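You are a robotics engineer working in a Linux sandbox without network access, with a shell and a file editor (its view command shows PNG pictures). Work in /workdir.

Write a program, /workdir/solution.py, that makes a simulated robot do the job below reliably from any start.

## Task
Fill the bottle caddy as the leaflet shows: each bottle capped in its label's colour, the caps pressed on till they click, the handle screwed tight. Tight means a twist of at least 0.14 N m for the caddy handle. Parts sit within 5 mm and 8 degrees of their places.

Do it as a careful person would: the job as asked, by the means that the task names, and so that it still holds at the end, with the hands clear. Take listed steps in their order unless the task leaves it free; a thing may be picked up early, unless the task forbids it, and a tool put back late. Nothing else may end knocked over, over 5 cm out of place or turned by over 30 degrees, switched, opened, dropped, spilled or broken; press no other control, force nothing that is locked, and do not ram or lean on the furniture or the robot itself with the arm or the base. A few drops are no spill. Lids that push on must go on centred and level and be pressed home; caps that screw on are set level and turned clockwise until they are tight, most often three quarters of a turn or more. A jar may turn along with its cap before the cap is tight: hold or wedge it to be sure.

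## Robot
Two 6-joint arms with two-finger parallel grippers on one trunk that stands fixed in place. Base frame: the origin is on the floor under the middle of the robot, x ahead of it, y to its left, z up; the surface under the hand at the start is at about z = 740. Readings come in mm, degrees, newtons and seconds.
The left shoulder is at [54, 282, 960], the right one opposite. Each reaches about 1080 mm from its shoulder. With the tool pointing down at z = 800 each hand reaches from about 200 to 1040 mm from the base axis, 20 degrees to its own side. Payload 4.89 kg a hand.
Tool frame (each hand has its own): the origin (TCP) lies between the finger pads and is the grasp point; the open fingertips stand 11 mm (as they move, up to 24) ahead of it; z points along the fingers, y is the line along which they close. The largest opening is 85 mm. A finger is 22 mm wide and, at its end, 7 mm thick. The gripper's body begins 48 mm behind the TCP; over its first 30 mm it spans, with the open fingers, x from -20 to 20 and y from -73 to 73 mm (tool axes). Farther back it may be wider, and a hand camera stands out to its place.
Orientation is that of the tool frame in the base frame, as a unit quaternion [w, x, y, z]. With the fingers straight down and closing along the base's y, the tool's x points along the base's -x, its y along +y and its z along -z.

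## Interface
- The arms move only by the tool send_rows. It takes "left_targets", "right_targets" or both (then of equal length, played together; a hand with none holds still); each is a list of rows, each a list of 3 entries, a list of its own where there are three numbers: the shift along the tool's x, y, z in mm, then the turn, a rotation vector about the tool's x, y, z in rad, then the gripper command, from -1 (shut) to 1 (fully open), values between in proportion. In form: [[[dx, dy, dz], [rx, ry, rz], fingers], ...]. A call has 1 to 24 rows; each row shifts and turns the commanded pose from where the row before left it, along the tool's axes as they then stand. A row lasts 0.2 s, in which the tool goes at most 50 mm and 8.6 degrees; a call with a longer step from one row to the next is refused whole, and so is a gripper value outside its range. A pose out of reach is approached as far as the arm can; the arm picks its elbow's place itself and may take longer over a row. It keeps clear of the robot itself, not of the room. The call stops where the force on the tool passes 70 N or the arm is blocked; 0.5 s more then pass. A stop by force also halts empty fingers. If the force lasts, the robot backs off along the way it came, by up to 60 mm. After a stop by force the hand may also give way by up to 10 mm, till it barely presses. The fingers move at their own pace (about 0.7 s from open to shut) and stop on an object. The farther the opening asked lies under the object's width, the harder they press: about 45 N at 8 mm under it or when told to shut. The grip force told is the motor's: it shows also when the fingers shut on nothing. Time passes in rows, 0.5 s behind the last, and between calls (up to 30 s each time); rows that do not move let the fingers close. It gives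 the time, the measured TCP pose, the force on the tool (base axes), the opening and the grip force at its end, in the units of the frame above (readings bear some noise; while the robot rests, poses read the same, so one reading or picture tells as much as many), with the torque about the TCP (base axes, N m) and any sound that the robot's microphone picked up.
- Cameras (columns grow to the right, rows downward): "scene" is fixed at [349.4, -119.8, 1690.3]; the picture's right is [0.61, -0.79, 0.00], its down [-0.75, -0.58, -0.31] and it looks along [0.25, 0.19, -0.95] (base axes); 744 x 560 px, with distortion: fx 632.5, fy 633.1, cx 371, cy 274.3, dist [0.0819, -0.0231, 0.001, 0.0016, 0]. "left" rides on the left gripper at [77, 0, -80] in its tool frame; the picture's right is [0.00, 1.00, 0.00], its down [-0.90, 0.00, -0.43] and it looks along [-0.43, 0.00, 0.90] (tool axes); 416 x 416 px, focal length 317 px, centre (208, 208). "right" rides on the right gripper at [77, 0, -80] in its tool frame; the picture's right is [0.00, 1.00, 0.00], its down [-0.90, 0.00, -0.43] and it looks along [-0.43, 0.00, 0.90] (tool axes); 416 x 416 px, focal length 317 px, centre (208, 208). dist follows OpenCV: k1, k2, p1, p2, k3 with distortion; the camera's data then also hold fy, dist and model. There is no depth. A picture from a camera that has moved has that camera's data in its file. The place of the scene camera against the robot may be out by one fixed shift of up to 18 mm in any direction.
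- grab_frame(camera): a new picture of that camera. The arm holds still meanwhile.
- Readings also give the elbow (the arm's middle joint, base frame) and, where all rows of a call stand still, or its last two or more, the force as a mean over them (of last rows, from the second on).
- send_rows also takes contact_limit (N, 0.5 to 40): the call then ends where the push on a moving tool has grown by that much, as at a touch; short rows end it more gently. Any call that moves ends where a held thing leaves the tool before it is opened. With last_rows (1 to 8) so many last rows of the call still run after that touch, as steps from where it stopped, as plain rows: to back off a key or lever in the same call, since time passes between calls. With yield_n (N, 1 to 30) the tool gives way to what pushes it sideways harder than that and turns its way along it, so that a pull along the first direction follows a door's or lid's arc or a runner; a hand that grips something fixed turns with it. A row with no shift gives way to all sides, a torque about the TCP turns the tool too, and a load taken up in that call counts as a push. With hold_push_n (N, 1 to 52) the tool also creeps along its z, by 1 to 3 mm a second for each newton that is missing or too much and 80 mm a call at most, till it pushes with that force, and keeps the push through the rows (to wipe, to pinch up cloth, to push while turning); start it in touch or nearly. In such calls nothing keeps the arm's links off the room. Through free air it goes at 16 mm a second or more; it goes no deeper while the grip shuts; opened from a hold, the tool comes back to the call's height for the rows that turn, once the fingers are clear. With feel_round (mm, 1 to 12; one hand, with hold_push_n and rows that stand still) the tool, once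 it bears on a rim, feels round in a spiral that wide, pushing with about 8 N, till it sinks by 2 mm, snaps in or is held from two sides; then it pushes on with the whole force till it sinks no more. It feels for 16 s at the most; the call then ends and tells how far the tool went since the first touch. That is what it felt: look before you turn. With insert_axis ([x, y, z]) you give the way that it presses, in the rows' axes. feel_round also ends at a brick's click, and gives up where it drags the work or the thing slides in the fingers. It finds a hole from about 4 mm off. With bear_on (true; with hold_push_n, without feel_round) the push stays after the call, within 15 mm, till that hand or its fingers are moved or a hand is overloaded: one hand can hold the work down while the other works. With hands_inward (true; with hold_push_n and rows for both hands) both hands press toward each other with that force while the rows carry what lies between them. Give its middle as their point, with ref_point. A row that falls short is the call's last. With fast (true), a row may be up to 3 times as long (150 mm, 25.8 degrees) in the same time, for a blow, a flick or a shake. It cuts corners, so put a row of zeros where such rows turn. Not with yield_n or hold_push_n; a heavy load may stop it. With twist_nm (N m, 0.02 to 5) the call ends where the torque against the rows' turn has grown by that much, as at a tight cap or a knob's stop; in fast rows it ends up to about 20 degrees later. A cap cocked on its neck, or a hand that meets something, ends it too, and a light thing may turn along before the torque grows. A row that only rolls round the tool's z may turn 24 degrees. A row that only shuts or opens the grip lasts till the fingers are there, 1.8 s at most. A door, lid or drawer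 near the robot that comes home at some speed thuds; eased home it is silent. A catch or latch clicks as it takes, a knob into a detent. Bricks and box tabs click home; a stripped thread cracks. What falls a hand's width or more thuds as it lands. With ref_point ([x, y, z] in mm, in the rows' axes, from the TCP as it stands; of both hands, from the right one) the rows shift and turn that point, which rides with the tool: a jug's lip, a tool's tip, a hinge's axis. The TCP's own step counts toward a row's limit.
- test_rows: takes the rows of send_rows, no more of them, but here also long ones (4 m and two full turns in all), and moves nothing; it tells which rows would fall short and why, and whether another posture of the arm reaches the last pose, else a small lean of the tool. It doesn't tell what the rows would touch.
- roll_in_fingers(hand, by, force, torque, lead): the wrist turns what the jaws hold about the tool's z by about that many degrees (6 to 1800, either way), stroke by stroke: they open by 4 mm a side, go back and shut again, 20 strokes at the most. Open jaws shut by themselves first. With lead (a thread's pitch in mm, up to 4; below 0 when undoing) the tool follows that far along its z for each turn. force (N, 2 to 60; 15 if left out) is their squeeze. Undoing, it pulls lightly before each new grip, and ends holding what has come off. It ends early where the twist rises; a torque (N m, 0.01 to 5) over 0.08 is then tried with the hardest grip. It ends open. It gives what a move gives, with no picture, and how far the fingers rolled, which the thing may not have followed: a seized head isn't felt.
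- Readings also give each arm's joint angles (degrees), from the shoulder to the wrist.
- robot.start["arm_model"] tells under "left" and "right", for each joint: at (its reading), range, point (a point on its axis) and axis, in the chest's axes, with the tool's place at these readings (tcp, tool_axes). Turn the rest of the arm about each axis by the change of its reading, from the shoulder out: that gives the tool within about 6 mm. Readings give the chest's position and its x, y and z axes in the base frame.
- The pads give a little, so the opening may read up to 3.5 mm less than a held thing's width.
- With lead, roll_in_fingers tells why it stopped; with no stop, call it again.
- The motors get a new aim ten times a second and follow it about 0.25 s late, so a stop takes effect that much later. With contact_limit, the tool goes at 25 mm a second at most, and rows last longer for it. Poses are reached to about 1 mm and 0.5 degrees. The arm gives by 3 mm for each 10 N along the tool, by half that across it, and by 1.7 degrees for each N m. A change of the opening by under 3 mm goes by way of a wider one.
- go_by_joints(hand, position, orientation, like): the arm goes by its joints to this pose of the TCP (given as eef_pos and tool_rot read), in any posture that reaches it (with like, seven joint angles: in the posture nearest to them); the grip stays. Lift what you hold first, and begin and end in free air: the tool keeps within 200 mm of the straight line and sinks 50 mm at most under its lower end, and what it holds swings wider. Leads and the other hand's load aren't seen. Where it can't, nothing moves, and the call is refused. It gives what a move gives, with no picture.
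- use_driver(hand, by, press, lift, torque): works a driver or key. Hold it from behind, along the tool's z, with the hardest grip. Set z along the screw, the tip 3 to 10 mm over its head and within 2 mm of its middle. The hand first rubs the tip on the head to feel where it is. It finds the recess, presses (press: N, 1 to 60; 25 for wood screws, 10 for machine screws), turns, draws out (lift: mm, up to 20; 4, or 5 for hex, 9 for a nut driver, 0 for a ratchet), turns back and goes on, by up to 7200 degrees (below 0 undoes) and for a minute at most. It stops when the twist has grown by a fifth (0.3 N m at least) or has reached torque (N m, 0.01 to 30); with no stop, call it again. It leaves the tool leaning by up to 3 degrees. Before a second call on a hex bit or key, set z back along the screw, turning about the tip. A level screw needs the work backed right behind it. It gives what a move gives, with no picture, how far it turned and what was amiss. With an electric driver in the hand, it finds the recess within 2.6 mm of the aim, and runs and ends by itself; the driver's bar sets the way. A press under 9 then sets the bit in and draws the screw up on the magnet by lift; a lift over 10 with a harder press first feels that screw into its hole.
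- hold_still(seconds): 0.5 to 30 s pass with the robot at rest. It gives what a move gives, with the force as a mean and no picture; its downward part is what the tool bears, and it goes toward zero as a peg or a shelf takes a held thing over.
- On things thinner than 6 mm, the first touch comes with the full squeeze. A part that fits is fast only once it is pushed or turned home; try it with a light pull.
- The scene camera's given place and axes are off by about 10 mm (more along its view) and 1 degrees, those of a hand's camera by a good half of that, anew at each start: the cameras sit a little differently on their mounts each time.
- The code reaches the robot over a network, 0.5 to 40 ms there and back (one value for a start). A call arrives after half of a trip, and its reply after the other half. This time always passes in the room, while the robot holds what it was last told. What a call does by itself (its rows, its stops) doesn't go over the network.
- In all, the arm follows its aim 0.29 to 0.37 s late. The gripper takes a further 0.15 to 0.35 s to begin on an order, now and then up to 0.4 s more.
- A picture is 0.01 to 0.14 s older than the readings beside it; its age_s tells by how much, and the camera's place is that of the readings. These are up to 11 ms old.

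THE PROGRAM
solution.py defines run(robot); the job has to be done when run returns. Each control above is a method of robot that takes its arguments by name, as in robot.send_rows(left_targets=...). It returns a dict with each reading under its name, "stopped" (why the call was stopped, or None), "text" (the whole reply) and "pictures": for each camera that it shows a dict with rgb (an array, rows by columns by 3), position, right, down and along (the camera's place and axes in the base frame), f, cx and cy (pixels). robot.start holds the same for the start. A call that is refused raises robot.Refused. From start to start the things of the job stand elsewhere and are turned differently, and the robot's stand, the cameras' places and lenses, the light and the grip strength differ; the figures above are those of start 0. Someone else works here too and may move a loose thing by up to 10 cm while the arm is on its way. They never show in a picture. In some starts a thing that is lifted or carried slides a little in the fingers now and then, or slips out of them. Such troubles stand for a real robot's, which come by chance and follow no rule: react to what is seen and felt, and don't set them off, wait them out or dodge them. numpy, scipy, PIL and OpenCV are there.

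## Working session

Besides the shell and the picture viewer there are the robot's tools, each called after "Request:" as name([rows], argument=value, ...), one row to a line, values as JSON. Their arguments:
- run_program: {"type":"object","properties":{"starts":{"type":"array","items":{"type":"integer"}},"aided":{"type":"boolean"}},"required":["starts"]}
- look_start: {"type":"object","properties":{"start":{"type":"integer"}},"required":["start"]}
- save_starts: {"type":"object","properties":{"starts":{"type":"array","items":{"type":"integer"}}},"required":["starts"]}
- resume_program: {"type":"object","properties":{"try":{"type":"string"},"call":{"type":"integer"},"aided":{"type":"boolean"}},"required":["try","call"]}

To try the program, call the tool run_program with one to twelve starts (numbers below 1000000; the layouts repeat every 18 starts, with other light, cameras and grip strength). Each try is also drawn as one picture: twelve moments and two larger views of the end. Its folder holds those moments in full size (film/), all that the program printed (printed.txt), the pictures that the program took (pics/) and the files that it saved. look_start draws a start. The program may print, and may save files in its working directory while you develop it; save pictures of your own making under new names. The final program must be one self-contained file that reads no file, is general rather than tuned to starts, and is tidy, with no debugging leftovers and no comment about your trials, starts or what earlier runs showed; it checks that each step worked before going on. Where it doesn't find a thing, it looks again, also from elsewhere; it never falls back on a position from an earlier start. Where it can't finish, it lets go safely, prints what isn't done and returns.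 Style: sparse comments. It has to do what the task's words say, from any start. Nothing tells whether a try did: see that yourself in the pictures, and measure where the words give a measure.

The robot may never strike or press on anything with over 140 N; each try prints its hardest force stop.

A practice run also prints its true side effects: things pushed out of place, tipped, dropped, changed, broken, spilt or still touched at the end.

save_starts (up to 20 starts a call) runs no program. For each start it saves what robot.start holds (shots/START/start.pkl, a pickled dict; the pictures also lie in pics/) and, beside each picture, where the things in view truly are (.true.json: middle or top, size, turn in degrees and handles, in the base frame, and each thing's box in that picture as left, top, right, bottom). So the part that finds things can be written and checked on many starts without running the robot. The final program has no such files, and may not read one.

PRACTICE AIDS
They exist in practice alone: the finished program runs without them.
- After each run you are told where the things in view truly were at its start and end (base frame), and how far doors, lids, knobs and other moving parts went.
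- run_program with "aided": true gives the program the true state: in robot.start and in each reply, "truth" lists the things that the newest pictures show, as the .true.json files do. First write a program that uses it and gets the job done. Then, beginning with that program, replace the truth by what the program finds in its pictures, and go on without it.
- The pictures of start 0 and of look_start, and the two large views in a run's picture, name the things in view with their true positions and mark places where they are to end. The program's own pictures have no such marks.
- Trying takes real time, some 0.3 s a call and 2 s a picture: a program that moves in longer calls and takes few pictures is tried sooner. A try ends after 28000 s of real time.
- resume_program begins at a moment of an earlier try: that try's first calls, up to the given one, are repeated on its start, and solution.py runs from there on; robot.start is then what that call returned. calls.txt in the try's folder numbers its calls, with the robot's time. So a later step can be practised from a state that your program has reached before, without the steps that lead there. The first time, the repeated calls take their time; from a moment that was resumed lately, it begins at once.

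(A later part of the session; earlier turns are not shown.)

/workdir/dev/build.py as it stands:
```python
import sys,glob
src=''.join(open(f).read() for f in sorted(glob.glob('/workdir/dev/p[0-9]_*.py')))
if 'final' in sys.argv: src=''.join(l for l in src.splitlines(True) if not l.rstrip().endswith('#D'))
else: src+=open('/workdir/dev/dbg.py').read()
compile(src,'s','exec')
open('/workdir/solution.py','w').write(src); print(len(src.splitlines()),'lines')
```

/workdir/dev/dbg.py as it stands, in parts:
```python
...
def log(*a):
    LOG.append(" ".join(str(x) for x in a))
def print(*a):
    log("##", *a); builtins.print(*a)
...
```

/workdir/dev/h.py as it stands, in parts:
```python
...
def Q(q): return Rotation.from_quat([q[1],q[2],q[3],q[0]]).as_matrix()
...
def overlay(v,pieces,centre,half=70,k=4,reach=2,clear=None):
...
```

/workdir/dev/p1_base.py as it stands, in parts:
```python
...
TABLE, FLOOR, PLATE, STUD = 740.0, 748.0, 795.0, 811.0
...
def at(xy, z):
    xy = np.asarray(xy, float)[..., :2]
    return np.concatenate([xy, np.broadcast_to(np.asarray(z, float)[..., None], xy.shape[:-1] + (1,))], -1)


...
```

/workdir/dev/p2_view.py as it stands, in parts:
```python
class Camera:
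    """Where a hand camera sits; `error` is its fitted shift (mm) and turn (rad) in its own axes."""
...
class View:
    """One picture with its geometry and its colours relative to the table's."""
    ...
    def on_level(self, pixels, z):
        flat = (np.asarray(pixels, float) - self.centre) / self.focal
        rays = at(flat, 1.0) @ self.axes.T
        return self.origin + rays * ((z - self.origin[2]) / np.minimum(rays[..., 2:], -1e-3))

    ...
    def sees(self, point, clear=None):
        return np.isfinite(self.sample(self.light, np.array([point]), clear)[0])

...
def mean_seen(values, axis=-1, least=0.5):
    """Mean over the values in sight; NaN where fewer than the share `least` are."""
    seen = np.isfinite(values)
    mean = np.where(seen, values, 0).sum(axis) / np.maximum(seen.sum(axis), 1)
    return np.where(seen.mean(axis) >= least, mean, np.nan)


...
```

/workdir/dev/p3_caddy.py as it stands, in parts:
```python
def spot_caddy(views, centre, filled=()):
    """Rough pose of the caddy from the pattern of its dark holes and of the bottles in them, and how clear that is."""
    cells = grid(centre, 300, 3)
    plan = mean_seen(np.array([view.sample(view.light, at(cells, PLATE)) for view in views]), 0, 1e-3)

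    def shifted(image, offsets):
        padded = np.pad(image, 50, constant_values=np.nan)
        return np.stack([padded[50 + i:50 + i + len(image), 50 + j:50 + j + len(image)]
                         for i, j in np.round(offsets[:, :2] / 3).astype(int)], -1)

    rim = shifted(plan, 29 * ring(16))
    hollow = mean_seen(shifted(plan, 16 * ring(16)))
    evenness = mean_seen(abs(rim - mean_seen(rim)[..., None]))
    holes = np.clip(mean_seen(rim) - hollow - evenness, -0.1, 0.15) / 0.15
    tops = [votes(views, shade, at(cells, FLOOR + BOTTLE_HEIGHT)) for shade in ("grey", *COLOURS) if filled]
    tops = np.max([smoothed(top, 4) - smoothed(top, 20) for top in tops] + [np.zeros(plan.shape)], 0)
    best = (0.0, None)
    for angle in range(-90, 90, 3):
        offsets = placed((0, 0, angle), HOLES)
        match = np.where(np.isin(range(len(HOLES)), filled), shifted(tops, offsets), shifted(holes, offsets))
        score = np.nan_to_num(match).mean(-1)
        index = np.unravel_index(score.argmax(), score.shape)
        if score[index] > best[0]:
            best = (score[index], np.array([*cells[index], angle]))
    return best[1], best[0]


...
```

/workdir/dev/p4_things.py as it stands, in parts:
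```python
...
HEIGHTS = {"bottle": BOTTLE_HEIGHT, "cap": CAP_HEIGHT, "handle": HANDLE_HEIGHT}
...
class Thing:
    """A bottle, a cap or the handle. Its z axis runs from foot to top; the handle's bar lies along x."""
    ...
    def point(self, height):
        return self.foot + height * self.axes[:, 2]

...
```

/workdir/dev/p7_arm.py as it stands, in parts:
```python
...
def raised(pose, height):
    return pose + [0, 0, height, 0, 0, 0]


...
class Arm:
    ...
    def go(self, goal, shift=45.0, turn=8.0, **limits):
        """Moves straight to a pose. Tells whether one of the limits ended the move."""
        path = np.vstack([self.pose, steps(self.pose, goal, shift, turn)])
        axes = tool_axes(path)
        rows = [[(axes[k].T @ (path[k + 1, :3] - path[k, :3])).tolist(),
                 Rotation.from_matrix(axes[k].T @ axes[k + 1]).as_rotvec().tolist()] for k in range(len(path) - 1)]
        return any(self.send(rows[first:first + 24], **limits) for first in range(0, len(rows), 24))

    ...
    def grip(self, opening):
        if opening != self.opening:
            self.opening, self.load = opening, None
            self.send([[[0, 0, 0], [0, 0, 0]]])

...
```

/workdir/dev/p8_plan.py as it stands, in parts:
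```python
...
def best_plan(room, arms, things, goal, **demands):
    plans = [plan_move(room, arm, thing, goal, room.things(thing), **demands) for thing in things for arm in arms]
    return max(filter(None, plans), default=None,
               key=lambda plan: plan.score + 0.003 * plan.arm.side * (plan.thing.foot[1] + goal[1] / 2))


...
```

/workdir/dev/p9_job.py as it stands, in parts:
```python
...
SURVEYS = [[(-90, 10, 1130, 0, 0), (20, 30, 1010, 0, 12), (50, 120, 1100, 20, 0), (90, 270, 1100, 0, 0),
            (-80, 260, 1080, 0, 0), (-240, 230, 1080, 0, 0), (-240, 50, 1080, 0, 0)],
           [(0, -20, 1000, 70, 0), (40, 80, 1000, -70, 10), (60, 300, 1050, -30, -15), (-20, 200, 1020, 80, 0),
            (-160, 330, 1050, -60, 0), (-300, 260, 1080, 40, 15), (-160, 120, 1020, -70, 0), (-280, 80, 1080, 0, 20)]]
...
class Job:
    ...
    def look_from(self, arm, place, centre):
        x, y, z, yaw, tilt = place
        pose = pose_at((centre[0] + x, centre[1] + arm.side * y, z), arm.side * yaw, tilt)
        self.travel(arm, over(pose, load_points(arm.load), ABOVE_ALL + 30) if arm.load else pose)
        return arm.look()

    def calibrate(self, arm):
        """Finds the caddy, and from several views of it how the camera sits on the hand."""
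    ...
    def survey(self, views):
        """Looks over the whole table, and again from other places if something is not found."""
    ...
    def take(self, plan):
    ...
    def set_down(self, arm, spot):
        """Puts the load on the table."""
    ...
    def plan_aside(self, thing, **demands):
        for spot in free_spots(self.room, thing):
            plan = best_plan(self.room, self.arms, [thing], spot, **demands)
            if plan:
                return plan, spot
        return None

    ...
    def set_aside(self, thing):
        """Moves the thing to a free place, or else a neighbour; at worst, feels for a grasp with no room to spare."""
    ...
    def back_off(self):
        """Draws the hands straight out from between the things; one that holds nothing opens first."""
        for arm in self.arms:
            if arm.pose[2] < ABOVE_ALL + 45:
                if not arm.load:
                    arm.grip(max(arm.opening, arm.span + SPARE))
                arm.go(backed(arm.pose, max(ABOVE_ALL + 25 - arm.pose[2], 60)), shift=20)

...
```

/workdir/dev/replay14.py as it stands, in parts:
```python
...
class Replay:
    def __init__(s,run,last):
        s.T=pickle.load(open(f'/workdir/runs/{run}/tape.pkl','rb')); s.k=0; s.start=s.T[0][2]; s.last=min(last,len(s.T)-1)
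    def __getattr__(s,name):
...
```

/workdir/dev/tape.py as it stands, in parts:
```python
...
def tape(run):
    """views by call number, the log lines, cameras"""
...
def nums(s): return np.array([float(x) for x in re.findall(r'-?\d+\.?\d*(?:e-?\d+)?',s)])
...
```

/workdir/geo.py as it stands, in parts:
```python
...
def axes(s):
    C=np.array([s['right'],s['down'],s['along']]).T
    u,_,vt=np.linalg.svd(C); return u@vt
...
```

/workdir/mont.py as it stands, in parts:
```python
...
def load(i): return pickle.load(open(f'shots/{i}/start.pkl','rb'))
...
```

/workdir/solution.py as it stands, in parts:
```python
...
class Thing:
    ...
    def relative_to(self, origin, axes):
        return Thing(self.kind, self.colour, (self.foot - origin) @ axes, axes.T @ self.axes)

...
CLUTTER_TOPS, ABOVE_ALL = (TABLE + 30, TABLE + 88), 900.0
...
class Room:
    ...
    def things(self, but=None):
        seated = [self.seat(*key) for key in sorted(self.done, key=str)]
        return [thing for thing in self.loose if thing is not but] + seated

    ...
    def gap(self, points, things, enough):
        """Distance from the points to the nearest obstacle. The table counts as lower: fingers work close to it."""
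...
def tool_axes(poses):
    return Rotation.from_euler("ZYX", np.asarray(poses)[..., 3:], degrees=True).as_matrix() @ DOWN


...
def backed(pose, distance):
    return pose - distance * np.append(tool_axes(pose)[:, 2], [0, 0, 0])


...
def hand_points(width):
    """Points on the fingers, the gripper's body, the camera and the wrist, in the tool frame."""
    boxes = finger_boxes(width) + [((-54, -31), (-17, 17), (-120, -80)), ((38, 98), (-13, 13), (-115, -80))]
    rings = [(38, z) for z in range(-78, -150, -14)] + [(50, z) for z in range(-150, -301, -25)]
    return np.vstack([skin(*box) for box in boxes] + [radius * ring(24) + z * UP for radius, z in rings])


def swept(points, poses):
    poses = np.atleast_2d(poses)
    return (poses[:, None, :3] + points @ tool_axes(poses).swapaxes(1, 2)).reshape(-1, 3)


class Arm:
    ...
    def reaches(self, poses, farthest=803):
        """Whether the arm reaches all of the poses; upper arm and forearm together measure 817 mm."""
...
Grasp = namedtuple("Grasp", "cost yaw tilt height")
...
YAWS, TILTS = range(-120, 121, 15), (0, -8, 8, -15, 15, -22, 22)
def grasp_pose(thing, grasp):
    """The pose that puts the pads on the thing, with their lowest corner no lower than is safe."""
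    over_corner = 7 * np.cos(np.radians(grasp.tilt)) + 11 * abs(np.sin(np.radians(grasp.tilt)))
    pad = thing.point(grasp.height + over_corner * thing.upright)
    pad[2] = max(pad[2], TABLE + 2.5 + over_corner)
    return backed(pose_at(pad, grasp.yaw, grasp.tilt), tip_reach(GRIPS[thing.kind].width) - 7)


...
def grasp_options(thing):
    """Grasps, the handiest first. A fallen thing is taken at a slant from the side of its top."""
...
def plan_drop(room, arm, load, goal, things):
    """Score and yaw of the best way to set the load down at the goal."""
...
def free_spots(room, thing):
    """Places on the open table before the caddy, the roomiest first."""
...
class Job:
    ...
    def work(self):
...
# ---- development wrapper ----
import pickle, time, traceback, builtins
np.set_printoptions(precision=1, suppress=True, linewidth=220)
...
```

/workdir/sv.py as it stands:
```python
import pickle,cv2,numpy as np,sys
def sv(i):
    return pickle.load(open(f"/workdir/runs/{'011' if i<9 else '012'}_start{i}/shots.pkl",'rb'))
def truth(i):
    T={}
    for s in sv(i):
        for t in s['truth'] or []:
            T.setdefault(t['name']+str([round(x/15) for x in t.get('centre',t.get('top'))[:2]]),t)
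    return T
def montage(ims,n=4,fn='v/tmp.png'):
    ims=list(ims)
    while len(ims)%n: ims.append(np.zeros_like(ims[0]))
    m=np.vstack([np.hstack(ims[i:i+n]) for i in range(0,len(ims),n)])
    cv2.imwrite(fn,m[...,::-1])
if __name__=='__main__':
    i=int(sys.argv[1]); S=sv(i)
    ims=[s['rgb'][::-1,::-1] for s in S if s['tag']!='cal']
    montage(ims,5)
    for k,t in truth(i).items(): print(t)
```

```bash
cd /workdir/dev; python3 - <<'E'
s=open('p3_caddy.py').read()
s=s.replace("holes = np.clip(mean_seen(rim) - hollow - evenness, -0.1, 0.15) / 0.15","holes = np.tanh(np.maximum(mean_seen(rim) - hollow - evenness, -0.1) / 0.12)")
open('p3_caddy.py','w').write(s)
s=open('build.py').read()
s=s.replace("else: src+=open('/workdir/dev/dbg.py').read()","else: src+=open('/workdir/dev/dbg.py').read()+''.join(open(f).read() for f in sys.argv[1:])")
open('build.py','w').write(s)
E
cat > t23.py <<'E'
from h import *
import re
for d in sorted(glob.glob('/workdir/runs/01[34]*')):
    L=open(d+'/log.txt').read().split('\n'); T=pickle.load(open(d+'/tape.pkl','rb')); o=[]
    for hnd in('right','left'):
        cad=np.array([float(x) for x in re.search(r'\[(.*?)\]',[l for l in L if l.startswith('calibrated '+hnd)][0]).group(1).split()])
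        k=[k for k,t in enumerate(T) if t[0]=='grab_frame' and t[1]['camera']==hnd][0]; p=T[k][2]['pictures'][hnd]; last=T[k-1][2]
        c=Camera(p,np.array(last[hnd+'_eef_pos']),Q(last[hnd+'_tool_rot'])); v=View(p,c,last[hnd+'_eef_pos'],85)
        pose,score=spot_caddy([v],v.on_level(v.centre,PLATE)); o.append(f'{(pose-cad).round()} {score:.2f}')
    print(d[-7:],*o); del T
E
OMP_NUM_THREADS=1 python3 t23.py
cat > exp1.py <<'E'

def both_surveys(job):
    views = []
    for places in SURVEYS:
        for arm in sorted(job.arms, key=lambda arm: -abs(arm.pose - arm.rest).max()):
            views += [job.look_from(arm, place, job.room.centre) for place in places]
    log("exp survey", [v.k for v in views])
def turned_over(t):
    return Thing(t.kind, t.colour, t.point(HEIGHTS[t.kind]), t.axes @ np.diag([1., -1, -1]))
def exp_work(job):
    room = job.room
    job.survey([view for arm in job.arms for view in job.calibrate(arm)])
    caps = [t for t in room.loose if t.kind == "cap"]; bottles = [t for t in room.loose if t.kind == "bottle"]
    if room.caddy[0] > 720 and abs(room.caddy[1] - 10) < 20:
        for t, h in list(zip(caps, (30, 50, 72, 72, 100, 130, 160, 160))) + list(zip(bottles[:6], (40, 55, 72, 72, 72, 100))):
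            try:
                plan = best_plan(room, job.arms, [t], at(room.caddy - [200, 0, 0], TABLE))
                if not plan: continue
                job.take(plan); arm = plan.arm
                arm.go(raised(arm.pose, h - 72 + 0.1)); arm.grip(arm.span + 4); arm.grip(arm.span + SPARE); room.loose.append(t)
                arm.go(raised(arm.pose, max(ABOVE_ALL + 50 - arm.pose[2], 10)))
                print("dropped", t, t.foot, h, arm.sounds[-1:]); arm.sounds = []
            except Mishap as m:
                print(m); job.back_off()
        both_surveys(job)
        return
    def best_of(things, prep):
        for t in things:
            u = prep(t); room.loose[room.loose.index(t)] = u
            choice = job.plan_aside(u)
            if choice: return u, choice
            room.loose[room.loose.index(u)] = t
    made = []
    for k in range(2):
        u, (plan, spot) = best_of([c for c in caps if c in room.loose], turned_over)
        job.take(plan); job.set_down(plan.arm, spot)
        if k == 0:
            job.set_aside(room.loose[-1])
        room.loose[-1] = turned_over(room.loose[-1]); made.append(room.loose[-1])
    real_options = grasp_options
    globals()["grasp_options"] = lambda t: sorted(Grasp(0.01 * abs(yaw), yaw, tilt, 42, 62) for yaw in YAWS for tilt in (-45, 45)) if t.kind == "bottle" and t.flipped else real_options(t)
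    u, (plan, spot) = best_of(bottles, turned_over)
    real_sight = job.sight; job.sight = lambda *a: None
    job.take(plan); job.set_down(plan.arm, spot); job.sight = real_sight
    room.loose[-1] = turned_over(room.loose[-1]); made.append(room.loose[-1])
    for t in made: print("made", t, t.foot, t.axes[:, 2])
    job.back_off(); both_surveys(job)
    for t in (made[2], made[1], made[0]):
        job.set_aside(t)
        if not room.loose[-1].upright: job.set_aside(room.loose[-1])
        print("righted", room.loose[-1], room.loose[-1].foot)
    job.back_off(); job.survey([])
Job.work = exp_work
E
python3 build.py exp1.py; grep -h "^calibrated left" ../runs/014*/log.txt | cut -c1-45 | tr '\n' ';'
```

```text
_start0 [ -4. -13.   0.] 1.00 [-6. -1.  0.] 1.00
_start3 [-8. -1.  1.] 1.00 [1. 1. 1.] 1.00
start19 [-9. -3. -0.] 1.00 [-19.  -6.  -0.] 1.00
start20 [ 3.  8. -1.] 1.00 [ 4. -0. -1.] 1.00
start22 [-3.  3.  0.] 1.00 [-2. -6.  0.] 1.00
start23 [ 4. -3.  1.] 1.00 [-6.  4.  1.] 0.94
start24 [-7.  7.  2.] 0.87 [-1.  3.  2.] 0.87
start25 [ 4. -1. -0.] 1.00 [-6. -7. -0.] 1.00
start27 [4. 3. 1.] 1.00 [ -6. -15.   1.] 1.00
start29 [-1.  0.  0.] 1.00 [-6. -6.  0.] 1.00
start30 [-10.  -6.  -0.] 1.00 [ 2. -3.  0.] 0.87
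start31 [-18.   4.   1.] 1.00 [-10.  -2.   1.] 1.00
start32 [-4. -1. -1.] 1.00 [-1.  6. -1.] 1.00
start34 [-1.  3.  0.] 1.00 [-6. -6. -0.] 1.00
1469 lines
calibrated left [745.8 -23.6   0.4] 0.79 [ 2.;calibrated left [613.6 131.1   0.7] 0.84 [ -5;calibrated left [737.7   9.7   2.6] 0.78 [6. ;calibrated left [706.4 -73.   10.9] 0.83 [ 0.;calibrated left [741.3  86.1  -8.1] 0.78 [-1.;calibrated left [608.8 -33.8   0.2] 0.73 [ 4.;calibrated left [619.3 109.4  -1.1] 0.83 [ 4.;calibrated left [639.3 -21.1  -6.5] 0.75 [ 3.;calibrated left [710.3 120.4   0. ] 0.84 [ 4.;calibrated left [712.9 -20.7   2.2] 0.76 [-0.;calibrated left [779.9  22.8   3.8] 0.72 [-7.;calibrated left [659.8  19.8   0.1] 0.85 [2.3;
```

```bash
cd /workdir; grep -h "^calibrated left" runs/013*/log.txt | cut -c1-45
```

```text
calibrated left [680.   -5.6  -3.1] 0.77 [-3.
calibrated left [622.8  74.4  -1.2] 0.75 [-0.
```

Request:
run_program(starts=[22,3])

```text
start 22: the program ran to its end; ended at 420 s after 288 calls; force stops 0; side effects: none; picture: runs/015_start22/film.png
truly, at the start (base frame, mm): bottle caddy middle [737.0, 10.0, 775.0], turned -87.0 degrees; small vinegar bottle middle [591.0, 104.0, 801.0], turned -38.0 degrees; small vinegar bottle middle [381.0, -135.0, 801.0], turned 44.0 degrees; small soy sauce bottle middle [755.0, -204.0, 801.0], turned -18.0 degrees; small soy sauce bottle middle [785.0, 254.0, 801.0], turned 135.0 degrees; small fish sauce bottle middle [637.0, 186.0, 801.0], turned 94.0 degrees; small fish sauce bottle middle [672.0, -199.0, 801.0], turned 20.0 degrees; small cooking oil bottle middle [480.0, 172.0, 801.0], turned 174.0 degrees; small cooking oil bottle middle [858.0, -288.0, 801.0], turned -39.0 degrees; bottle cap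 middle [535.0, -93.0, 749.0], turned 44.0 degrees; bottle cap middle [417.0, 131.0, 749.0], turned 141.0 degrees; bottle cap middle [855.0, 338.0, 749.0], turned -90.0 degrees; bottle cap middle [591.0, -29.0, 749.0], turned -66.0 degrees; bottle cap middle [494.0, 103.0, 749.0], turned 72.0 degrees; bottle cap middle [540.0, 29.0, 749.0], turned -49.0 degrees; bottle cap middle [501.0, 318.0, 749.0], turned 75.0 degrees
truly, at the end (base frame, mm): bottle caddy middle [737.0, 10.0, 775.0], turned -87.0 degrees; small vinegar bottle middle [591.0, 104.0, 801.0], turned -38.0 degrees; small vinegar bottle middle [381.0, -135.0, 801.0], turned 44.0 degrees; small soy sauce bottle middle [756.0, -205.0, 801.0], turned -10.0 degrees; small soy sauce bottle middle [784.0, 254.0, 801.0], turned 137.0 degrees; small fish sauce bottle middle [637.0, 187.0, 801.0], turned 96.0 degrees; small fish sauce bottle middle [672.0, -198.0, 801.0], turned 7.0 degrees; small cooking oil bottle middle [480.0, 172.0, 801.0], turned 174.0 degrees; small cooking oil bottle middle [857.0, -288.0, 801.0], turned -44.0 degrees; bottle cap middle [535.0, -93.0, 749.0], turned 44.0 degrees; bottle cap middle [418.0, 127.0, 749.0], turned 153.0 degrees; bottle cap middle [855.0, 336.0, 749.0], turned -89.0 degrees; bottle cap middle [590.0, -22.0, 749.0], turned -65.0 degrees; bottle cap middle [493.0, 104.0, 749.0], turned 73.0 degrees; bottle cap middle [506.0, 80.0, 749.0], turned 110.0 degrees; bottle cap middle [498.0, 317.0, 749.0], turned 84.0 degrees
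dropped red cap [591.1 -29.  740. ] 30 []
dropped blue cap [540.1  29.1 740. ] 50 []
the blue cap is no longer where it was
dropped red cap [854.8 337.7 740. ] 72 []
the blue cap is no longer where it was
dropped green cap [416.4 131.2 740. ] 130 ['thud']
the blue cap is no longer where it was
dropped yellow cap [501.4 318.6 740. ] 160 ['thud']
dropped yellow bottle [ 857.9 -288.3  740. ] 40 []
the blue cap is no longer where it was
dropped blue bottle [637.2 186.7 740. ] 72 []
dropped red bottle [784.8 254.4 740. ] 72 []
dropped red bottle [ 755.2 -204.   740. ] 72 []
dropped blue bottle [ 671.9 -199.1  740. ] 100 ['thud']
Not done: green bottle, red bottle, blue bottle, yellow bottle, green bottle, red bottle, blue bottle, yellow bottle, green cap, red cap, blue cap, yellow cap, green cap, red cap, blue cap, yellow cap, handle.

start 3: the program ran to its end; ended at 163 s after 117 calls; force stops 0; side effects: none; picture: runs/015_start3/film.png
truly, at the start (base frame, mm): bottle caddy middle [622.0, 74.0, 775.0], turned -91.0 degrees; small vinegar bottle middle [568.0, 395.0, 801.0], turned 83.0 degrees; small vinegar bottle middle [781.0, -242.0, 801.0], turned -86.0 degrees; small soy sauce bottle middle [698.0, -110.0, 801.0], turned -27.0 degrees; small soy sauce bottle middle [645.0, 345.0, 801.0], turned 118.0 degrees; small fish sauce bottle middle [650.0, 265.0, 801.0], turned 28.0 degrees; small fish sauce bottle middle [354.0, -55.0, 801.0], turned 61.0 degrees; small cooking oil bottle middle [576.0, 298.0, 801.0], turned 79.0 degrees; small cooking oil bottle middle [451.0, -59.0, 801.0], turned -65.0 degrees; bottle cap middle [398.0, -189.0, 749.0], turned -137.0 degrees; bottle cap middle [470.0, 316.0, 749.0], turned -143.0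 degrees; bottle cap middle [315.0, 74.0, 749.0], turned -4.0 degrees; bottle cap middle [402.0, 220.0, 749.0], turned 163.0 degrees; bottle cap middle [686.0, -197.0, 749.0], turned 169.0 degrees; bottle cap middle [496.0, 141.0, 749.0], turned 155.0 degrees; bottle cap middle [391.0, 150.0, 749.0], turned -163.0 degrees
truly, at the end (base frame, mm): bottle caddy middle [622.0, 74.0, 775.0], turned -91.0 degrees; small vinegar bottle middle [568.0, 395.0, 801.0], turned 83.0 degrees; small vinegar bottle middle [781.0, -242.0, 801.0], turned -86.0 degrees; small soy sauce bottle middle [698.0, -110.0, 801.0], turned -27.0 degrees; small soy sauce bottle middle [645.0, 345.0, 801.0], turned 118.0 degrees; small fish sauce bottle middle [650.0, 265.0, 801.0], turned 28.0 degrees; small fish sauce bottle middle [354.0, -55.0, 801.0], turned 61.0 degrees; small cooking oil bottle middle [576.0, 298.0, 801.0], turned 79.0 degrees; small cooking oil bottle middle [451.0, -59.0, 801.0], turned -65.0 degrees; bottle cap middle [383.0, -145.0, 753.0], turned -121.0 degrees; bottle cap middle [470.0, 316.0, 749.0], turned -143.0 degrees; bottle cap middle [315.0, 74.0, 749.0], turned -4.0 degrees; bottle cap middle [321.0, 184.0, 749.0], turned 166.0 degrees; bottle cap middle [686.0, -197.0, 749.0], turned 169.0 degrees; bottle cap middle [496.0, 141.0, 749.0], turned 155.0 degrees; bottle cap middle [391.0, 150.0, 749.0], turned -163.0 degrees
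Stopped: the red cap is not where it was.
Not done: green bottle, red bottle, blue bottle, yellow bottle, green bottle, red bottle, blue bottle, yellow bottle, green cap, red cap, blue cap, yellow cap, green cap, red cap, blue cap, yellow cap, handle.
```

```bash
cd /workdir/dev; sed -n '/^take/,$p' ../runs/015_start3/log.txt | grep -v "    #" | cut -c1-120 | sed 's/ F \[.*w / w /' | tail -42 | cut -c1-90; grep "exp survey" ../runs/015_start22/log.txt
```

```text
    r 114.0 [ 382.  -146.   921.5  -29.8    0.1   -0. ] w 42.5   
    r 114.9 [ 382.2 -145.7  900.9  -29.7    0.1   -0. ] w 42.5   
    pic 87
  seen [0.4 0.9 0. ] 0.98 1.3 True
    r 120.0 [ 385.2 -143.3  794.   -29.8    0.1   -0. ] w 42.5 {'contact_limit'
    pic 89
  seen [-0.1 -0.1  0. ] 0.62 -1.5 True
    r 121.0 [ 383.7 -143.5  794.3  -29.8   -0.4   -0.1] w 42.5   
    r 122.6 [ 382.8 -143.7  770.9  -29.8    0.2   -0.1] w 42.5 {'contact_limit': 
    pic 92
  seen [-0.1 -0.1  0. ] 0.61 0.4 True
    r 124.7 [ 382.8 -143.7  771.   -29.8    0.1   -0. ] w 27.5   
    r 126.6 [ 383.2 -143.6  841.8  -29.8    0.1   -0. ] w 27.5   
    r 127.5 [ 382.3 -144.9  845.9  -30.3    0.2   -0.1] w 27.5   
    r 130.3 [ 381.4 -145.4  793.5  -29.8    0.1    0.2] w 27.5 {'contact_limi
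    r 131.2 [ 383.  -146.6  785.   -29.9    0.1    0.2] w 27.5   
    r 132.0 [ 382.7 -145.4  786.3  -30.4    0.3   -0.2] w 27.5   
    r 132.9 [ 382.7 -145.4  786.3  -29.8    0.3   -0.2] w 27.5   
    r 133.7 [ 381.7 -145.   786.1  -29.8    0.2    0.2] w 27.5   
    r 134.6 [ 381.9 -145.   785.4  -30.4   -0.4    0.1] w 27.5   
    r 137.2 [ 382.4 -144.9  770.3  -29.8    0.3   -0.3] w 27.5 {'contact_limit
    r 138.5 [ 382.4 -144.9  770.3  -29.8    0.3   -0.3] w 42.6   
    r 140.1 [ 382.  -144.9  830.2  -29.8    0.3   -0.2] w 42.0   
take red cap [401.2 219.7 758. ] left [412.7 219.7 766.7   0.   45.    0. ] 11.5
    l 142.1 [ 398.1  421.6 1128.1   -0.1    0.2   -0. ] w 42.6   
    r 143.4 [ 382.7 -145.2  924.3  -29.8    0.3   -0.2] w 42.5   
    r 145.6 [ 403.6 -420.3 1126.6   -0.2   -0.1    0.5] w 42.2   
    r 146.5 [ 399.1 -419.8 1130.     0.3    0.3   -0.1] w 42.3   
    l 149.5 [503.9 220.9 922.5   0.4  44.8   0.3] w 42.6   
    l 150.5 [504.9 219.9 859.5  -0.5  45.3  -0.3] w 42.6   
    pic 111
  seen [0.9 0.4 0. ] 0.96 0.9 True
    l 156.5 [430.3 219.2 783.8   0.1  45.    0.1] w 42.6 {'contact_limit': 6}  
    pic 113
  seen [0. 0. 0.] 0.0 0.0 True
## Stopped: the red cap is not where it was.
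    l 158.9 [528.4 218.1 883.3   0.1  44.9   0.1] w 42.6   
    l 159.8 [529.1 220.1 921.4   0.1  44.8   0.1] w 42.6   
    l 162.1 [ 403.7  417.1 1133.1    0.    -0.1    0. ] w 42.6   
    l 162.9 [ 399.1  419.3 1129.8    0.     0.     0.1] w 42.6   
## Not done: green bottle, red bottle, blue bottle, yellow bottle, green bottle, red bottl
real 184.4955415725708 cpu 15.893428218
exp survey [220, 222, 225, 227, 230, 232, 234, 238, 240, 243, 245, 247, 249, 251, 254, 256, 258, 260, 262, 264, 266, 268, 272, 274, 276, 278, 280, 282, 284, 286]
```

```bash
cd /workdir/dev; sed -n '/^take/,$p' ../runs/015_start3/log.txt | grep -v "    #" | sed 's/ F \[.*w / w /' | head -32 | cut -c1-100; cat t14.py | head -20; cat > t24.py <<'E'
from tape import *
view,L,T,cad=tape('015_start3')
ims=[]
for k in (87,89,92,111):
    v=view(k); c=np.array([383,-145,754.]) if k<100 else np.array([401,220,750.]); ims.append(overlay(v,[],c,half=50 if k in(89,92) else 35,k=3 if k in (89,92) else 4)[:280,:280])
view,L,T,cad=tape('015_start22')
ks=nums([l for l in L if l.startswith('exp survey')][0]).astype(int); V=[view(k) for k in ks]
rows=[np.hstack(ims)]
for c in ([506,80,750.],[590,-22,750]):
    c=np.array(c,float); W=sorted([v for v in V if v.sees(c)],key=lambda v:np.linalg.norm(v.origin-c))[:4]
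    rows.append(np.hstack([overlay(v,[],c,half=20,k=7) for v in W]))
cv2.imwrite('../v/tmp.png',np.vstack(rows)[...,::-1])
E
OMP_NUM_THREADS=1 python3 t24.py
```

```text
take green cap [ 398.6 -188.4  758. ] right [ 387.6 -185.5  766.7  -15.   -45.     0. ] 11.4
    r 80.7 [ 382.6   25.  1079.4    0.     0.     0.2] w 42.5   
    r 83.0 [ 300.4 -161.6  923.   -14.8  -45.2    0.3] w 42.5   
    r 84.0 [ 302.5 -159.9  856.9  -15.   -45.    -0.4] w 42.5   
    pic 66
  seen [-0.4  0.1  0. ] 1.0 -0.6 True
    r 88.9 [ 369.  -181.7  782.7  -14.7  -45.1   -0. ] w 42.5 {'contact_limit': 6}  
    pic 68
  seen [ 0.3 -0.3  0. ] 0.99 -0.6 True
    r 89.8 [ 370.  -181.7  783.8  -15.2  -45.2    0.1] w 42.5   
    r 90.7 [ 371.  -181.   783.9  -15.2  -45.2    0.1] w 42.5   
    r 92.4 [ 386.9 -187.   766.1  -15.1  -44.4   -0.2] w 42.5 {'contact_limit': 4}  
    pic 72
  seen [-0.2 -0.1  0. ] 0.64 -2.2 True
    r 93.8 [ 386.8 -187.   766.1  -15.1  -44.3   -0. ] w 27.6   
    r 95.6 [ 387.4 -185.5  839.1  -15.1  -44.4   -0.2] w 27.6   
    r 99.2 [ 397.  -154.6  839.4  -29.5   45.4    0.3] w 27.6   
    r 102.0 [ 396.3 -155.1  786.7  -29.9   45.5    0.3] w 27.6 {'contact_limit': 4}  
    r 102.9 [ 397.9 -153.6  780.5  -30.5   45.7   -0.6] w 27.6   
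    r 103.7 [ 397.9 -154.9  780.7  -30.1   45.7   -0.4] w 27.6   
    r 104.6 [ 398.2 -153.7  780.7  -29.9   45.5    0.3] w 27.6   
    r 105.5 [ 397.6 -154.2  781.5  -29.9   45.5    0.3] w 27.6   
    r 108.0 [ 398.1 -153.3  764.5  -29.9   46.2   -0.2] w lies on the row's line, as far along as th
    r 109.2 [ 398.1 -153.3  764.4  -29.9   46.2   -0.2] w 42.5   
    r 110.7 [ 435.1 -176.4  805.5  -30.    46.    -0.3] w 42.5   
take green cap [ 391.  -149.2  754. ] right [ 383.2 -144.8  770.2  -29.8    0.     0. ] 6.0
    r 112.1 [ 436.2 -174.4  922.8  -29.8   45.9   -0.1] w 42.5   
    r 114.0 [ 382.  -146.   921.5  -29.8    0.1   -0. ] w 42.5   
    r 114.9 [ 382.2 -145.7  900.9  -29.7    0.1   -0. ] w 42.5   
    pic 87
  seen [0.4 0.9 0. ] 0.98 1.3 True
    r 120.0 [ 385.2 -143.3  794.   -29.8    0.1   -0. ] w 42.5 {'contact_limit': 6}  
from h import *
import types
start=pickle.load(open('/workdir/shots/0/start.pkl','rb'))
def room(i):
    r=Room(); r.caddy,r.stand,r.colours,r.cells,r.clutter,L=pickle.load(open(f'/workdir/dev/room{i}.pkl','rb')); r.loose=[Thing(*l) for l in L]; return r
arms=[Arm(types.SimpleNamespace(start=start),n) for n in('right','left')]
if __name__=='__main__':
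  ims=[]
  for i,xy in((11,(736,167)),(12,(833,102)),(9,(484,-223)),(16,(572,-219)),(16,(625,-276))):
    r=room(i); t=min(r.loose,key=lambda t:np.linalg.norm(t.foot[:2]-xy)); print(i,t,within(r.stand,t.foot))
    if t.kind=='handle': r.loose=[t]
    o=[]
    for cost,yaw,tilt in grasp_options(t):
        g=grasp_pose(t,yaw,tilt); way=[backed(g,d) for d in (0,15,30,50,75,100,130)]; load=t.relative_to(g[:3],tool_axes(g))
        o.append((round(r.gap(swept(hand_points(GRIPS[t.kind].opening),way),r.things(t),12),1),round(r.gap(swept(load_points(load),way[2:]),r.things(t),12),1),round(yaw),round(tilt),[a.reaches(way) for a in arms]))
    for x in sorted(o)[::-1][:6]: print('  ',*x, *( [plan_drop(r,arms[0],load,np.array([450,-50,740.]),[])] if t.kind=='handle' else []))
    im=np.full(r.clutter[0].shape+(3,),255,np.uint8); im[r.clutter[0]<0]=0; im[r.clutter[1]<0]=(200,0,0)
    for p in swept(load_points(t),pose_at((0,0,0)))*[-1,1,-1]: 
        q=((p[:2]-r.cells[0,0])/3).round().astype(int); im[q[0],q[1]]=(0,160,0)
    ims.append(im[::-1,::-1])
```

View /workdir/v/tmp.png

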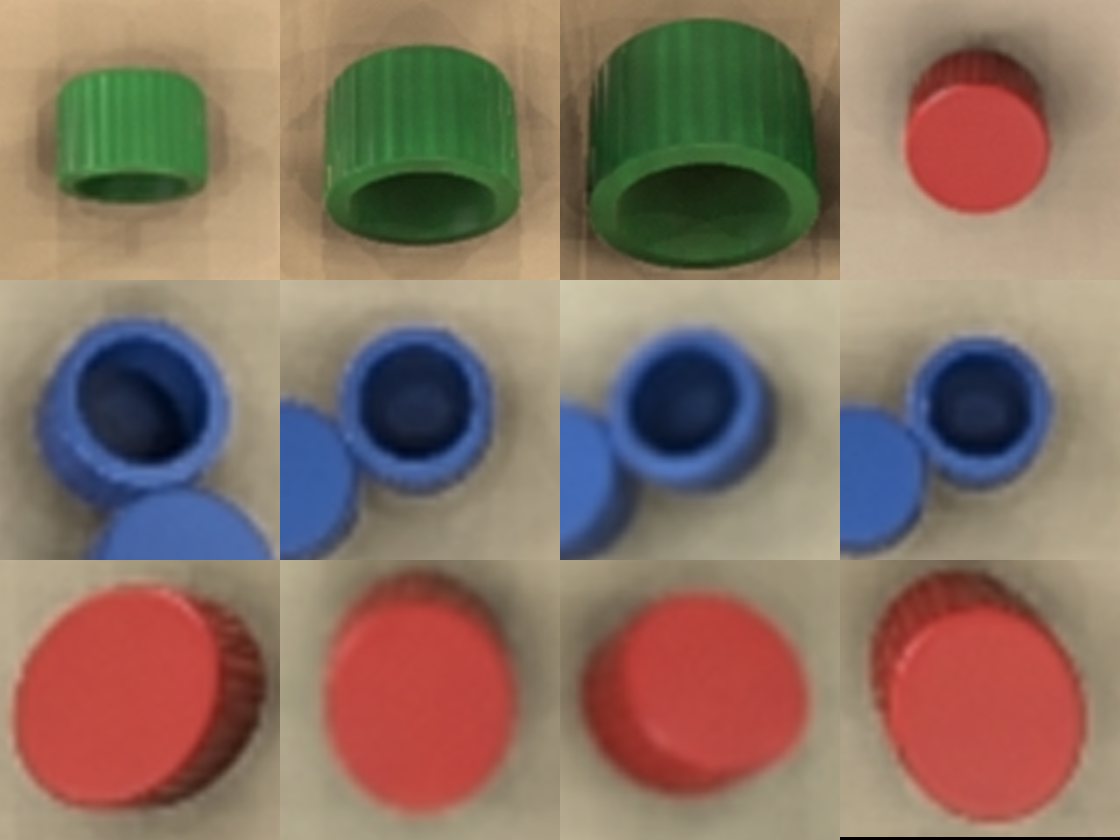

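```bash
cd /workdir/dev; cat > replay.py <<'E'
import sys,pickle,gc,types
class End(BaseException): pass
class Refused(Exception): pass
class Replay:
    Refused=Refused
    def __init__(s,run,last):
        s.T=pickle.load(open(f'/workdir/runs/{run}/tape.pkl','rb')); s.k=0; s.start=s.T[0][2]; s.last=min(last,len(s.T)-1)
    def __getattr__(s,name):
        def call(**kw):
            if s.k>=s.last: raise End
            s.k+=1; assert s.T[s.k][0]==name,(s.k,name); return s.T[s.k][2]
        return call
def replay(run,last,cache=True):
    """state of the try's own program just before call last+1, rebuilt in the present classes"""
    import os,h
    fn=f'/workdir/dev/o1/state_{run}_{last}.pkl'
    if not os.path.exists(fn):
        m=types.ModuleType('sol'); sys.modules['sol']=m; ns=m.__dict__; exec(compile(open(f'/workdir/runs/{run}/solution.py').read(),'sol','exec'),ns)
        ns['builtins']=types.SimpleNamespace(print=lambda *a:None)
        R=Replay(run,last); job=ns['Job'](ns['Taped'](R))
        try: job.work()
        except End: pass
        t=lambda x: x and (x.kind,x.colour,x.foot,x.axes)
        pickle.dump(({**job.room.__dict__,'loose':[t(x) for x in job.room.loose]},[(a.pose,a.axes,a.opening,t(a.load),a.span) for a in job.arms],R.start),open(fn,'wb'))
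    r,A,start=pickle.load(open(fn,'rb'))
    job=h.Job(types.SimpleNamespace(start=start)); job.room.__dict__.update(r); job.room.loose=[h.Thing(*x) for x in r['loose']]
    for a,s in zip(job.arms,A): a.pose,a.axes,a.opening,a.load,a.span=s; a.load=a.load and h.Thing(*a.load)
    return job
E
cat > t25.py <<'E'
from h import *
from replay import replay
job=replay('015_start3',84); r=job.room; t=r.loose[-1]; print(t,t.foot,t.axes[:,2],free_spots(r,t))
for g in grasp_options(t)[:3]:
    pose=grasp_pose(t,g); way=[backed(pose,d) for d in (0,15,30,50,75,100,130)]; load=t.relative_to(pose[:3],tool_axes(pose))
    print(g,pose,[a.reaches(way) for a in job.arms],r.gap(swept(hand_points(42.),way),r.things(t),12),[plan_drop(r,a,load,28,s,r.things(t)) for a in job.arms for s in free_spots(r,t)[:2]])
    print([(str(o),round(r.gap(swept(hand_points(42.),way),[o],12),1)) for o in r.things(t) if r.gap(swept(hand_points(42.),way),[o],12)<9])
E
OMP_NUM_THREADS=1 python3 t25.py
```

```text
green cap [ 391.  -149.2  754. ] [-0.9  0.5  0. ] [array([ 382.8, -145.6,  740. ]), array([472.8,  24.4, 740. ]), array([352.8, 294.4, 740. ]), array([482.8, 224.4, 740. ])]
Grasp(cost=0.0, yaw=np.float64(-29.810657352311267), tilt=np.float64(-44.999999999999986), width=28, height=16) [ 367.2 -135.6  766.7  -29.8  -45.     0. ] [True, True] -14.752895917183057 [(np.float64(11.7), -30), (np.float64(6.951650800639759), 105), (np.float64(11.7), -30), (np.float64(6.951650800639759), 105)]
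[('blue bottle', np.float64(-14.8))]
Grasp(cost=6.0, yaw=np.float64(-29.810657352311267), tilt=np.float64(-11.999999999999988), width=28, height=9) [ 380.2 -143.1  769.8  -29.8  -12.     0. ] [True, True] 8.799023167212567 [(np.float64(11.55), 45), (np.float64(9.873093061541855), -105), (np.float64(11.55), 45), (np.float64(10.8), -120)]
[('blue bottle', np.float64(8.8))]
Grasp(cost=6.0, yaw=np.float64(-29.810657352311267), tilt=np.float64(1.2722218725854067e-14), width=28, height=9) [ 383.2 -144.8  770.2  -29.8    0.     0. ] [True, True] 12.0 [(np.float64(11.7), -30), (np.float64(9.279363392467122), 45), (np.float64(11.7), -30), (np.float64(9.279363392467122), 45)]
[]
```

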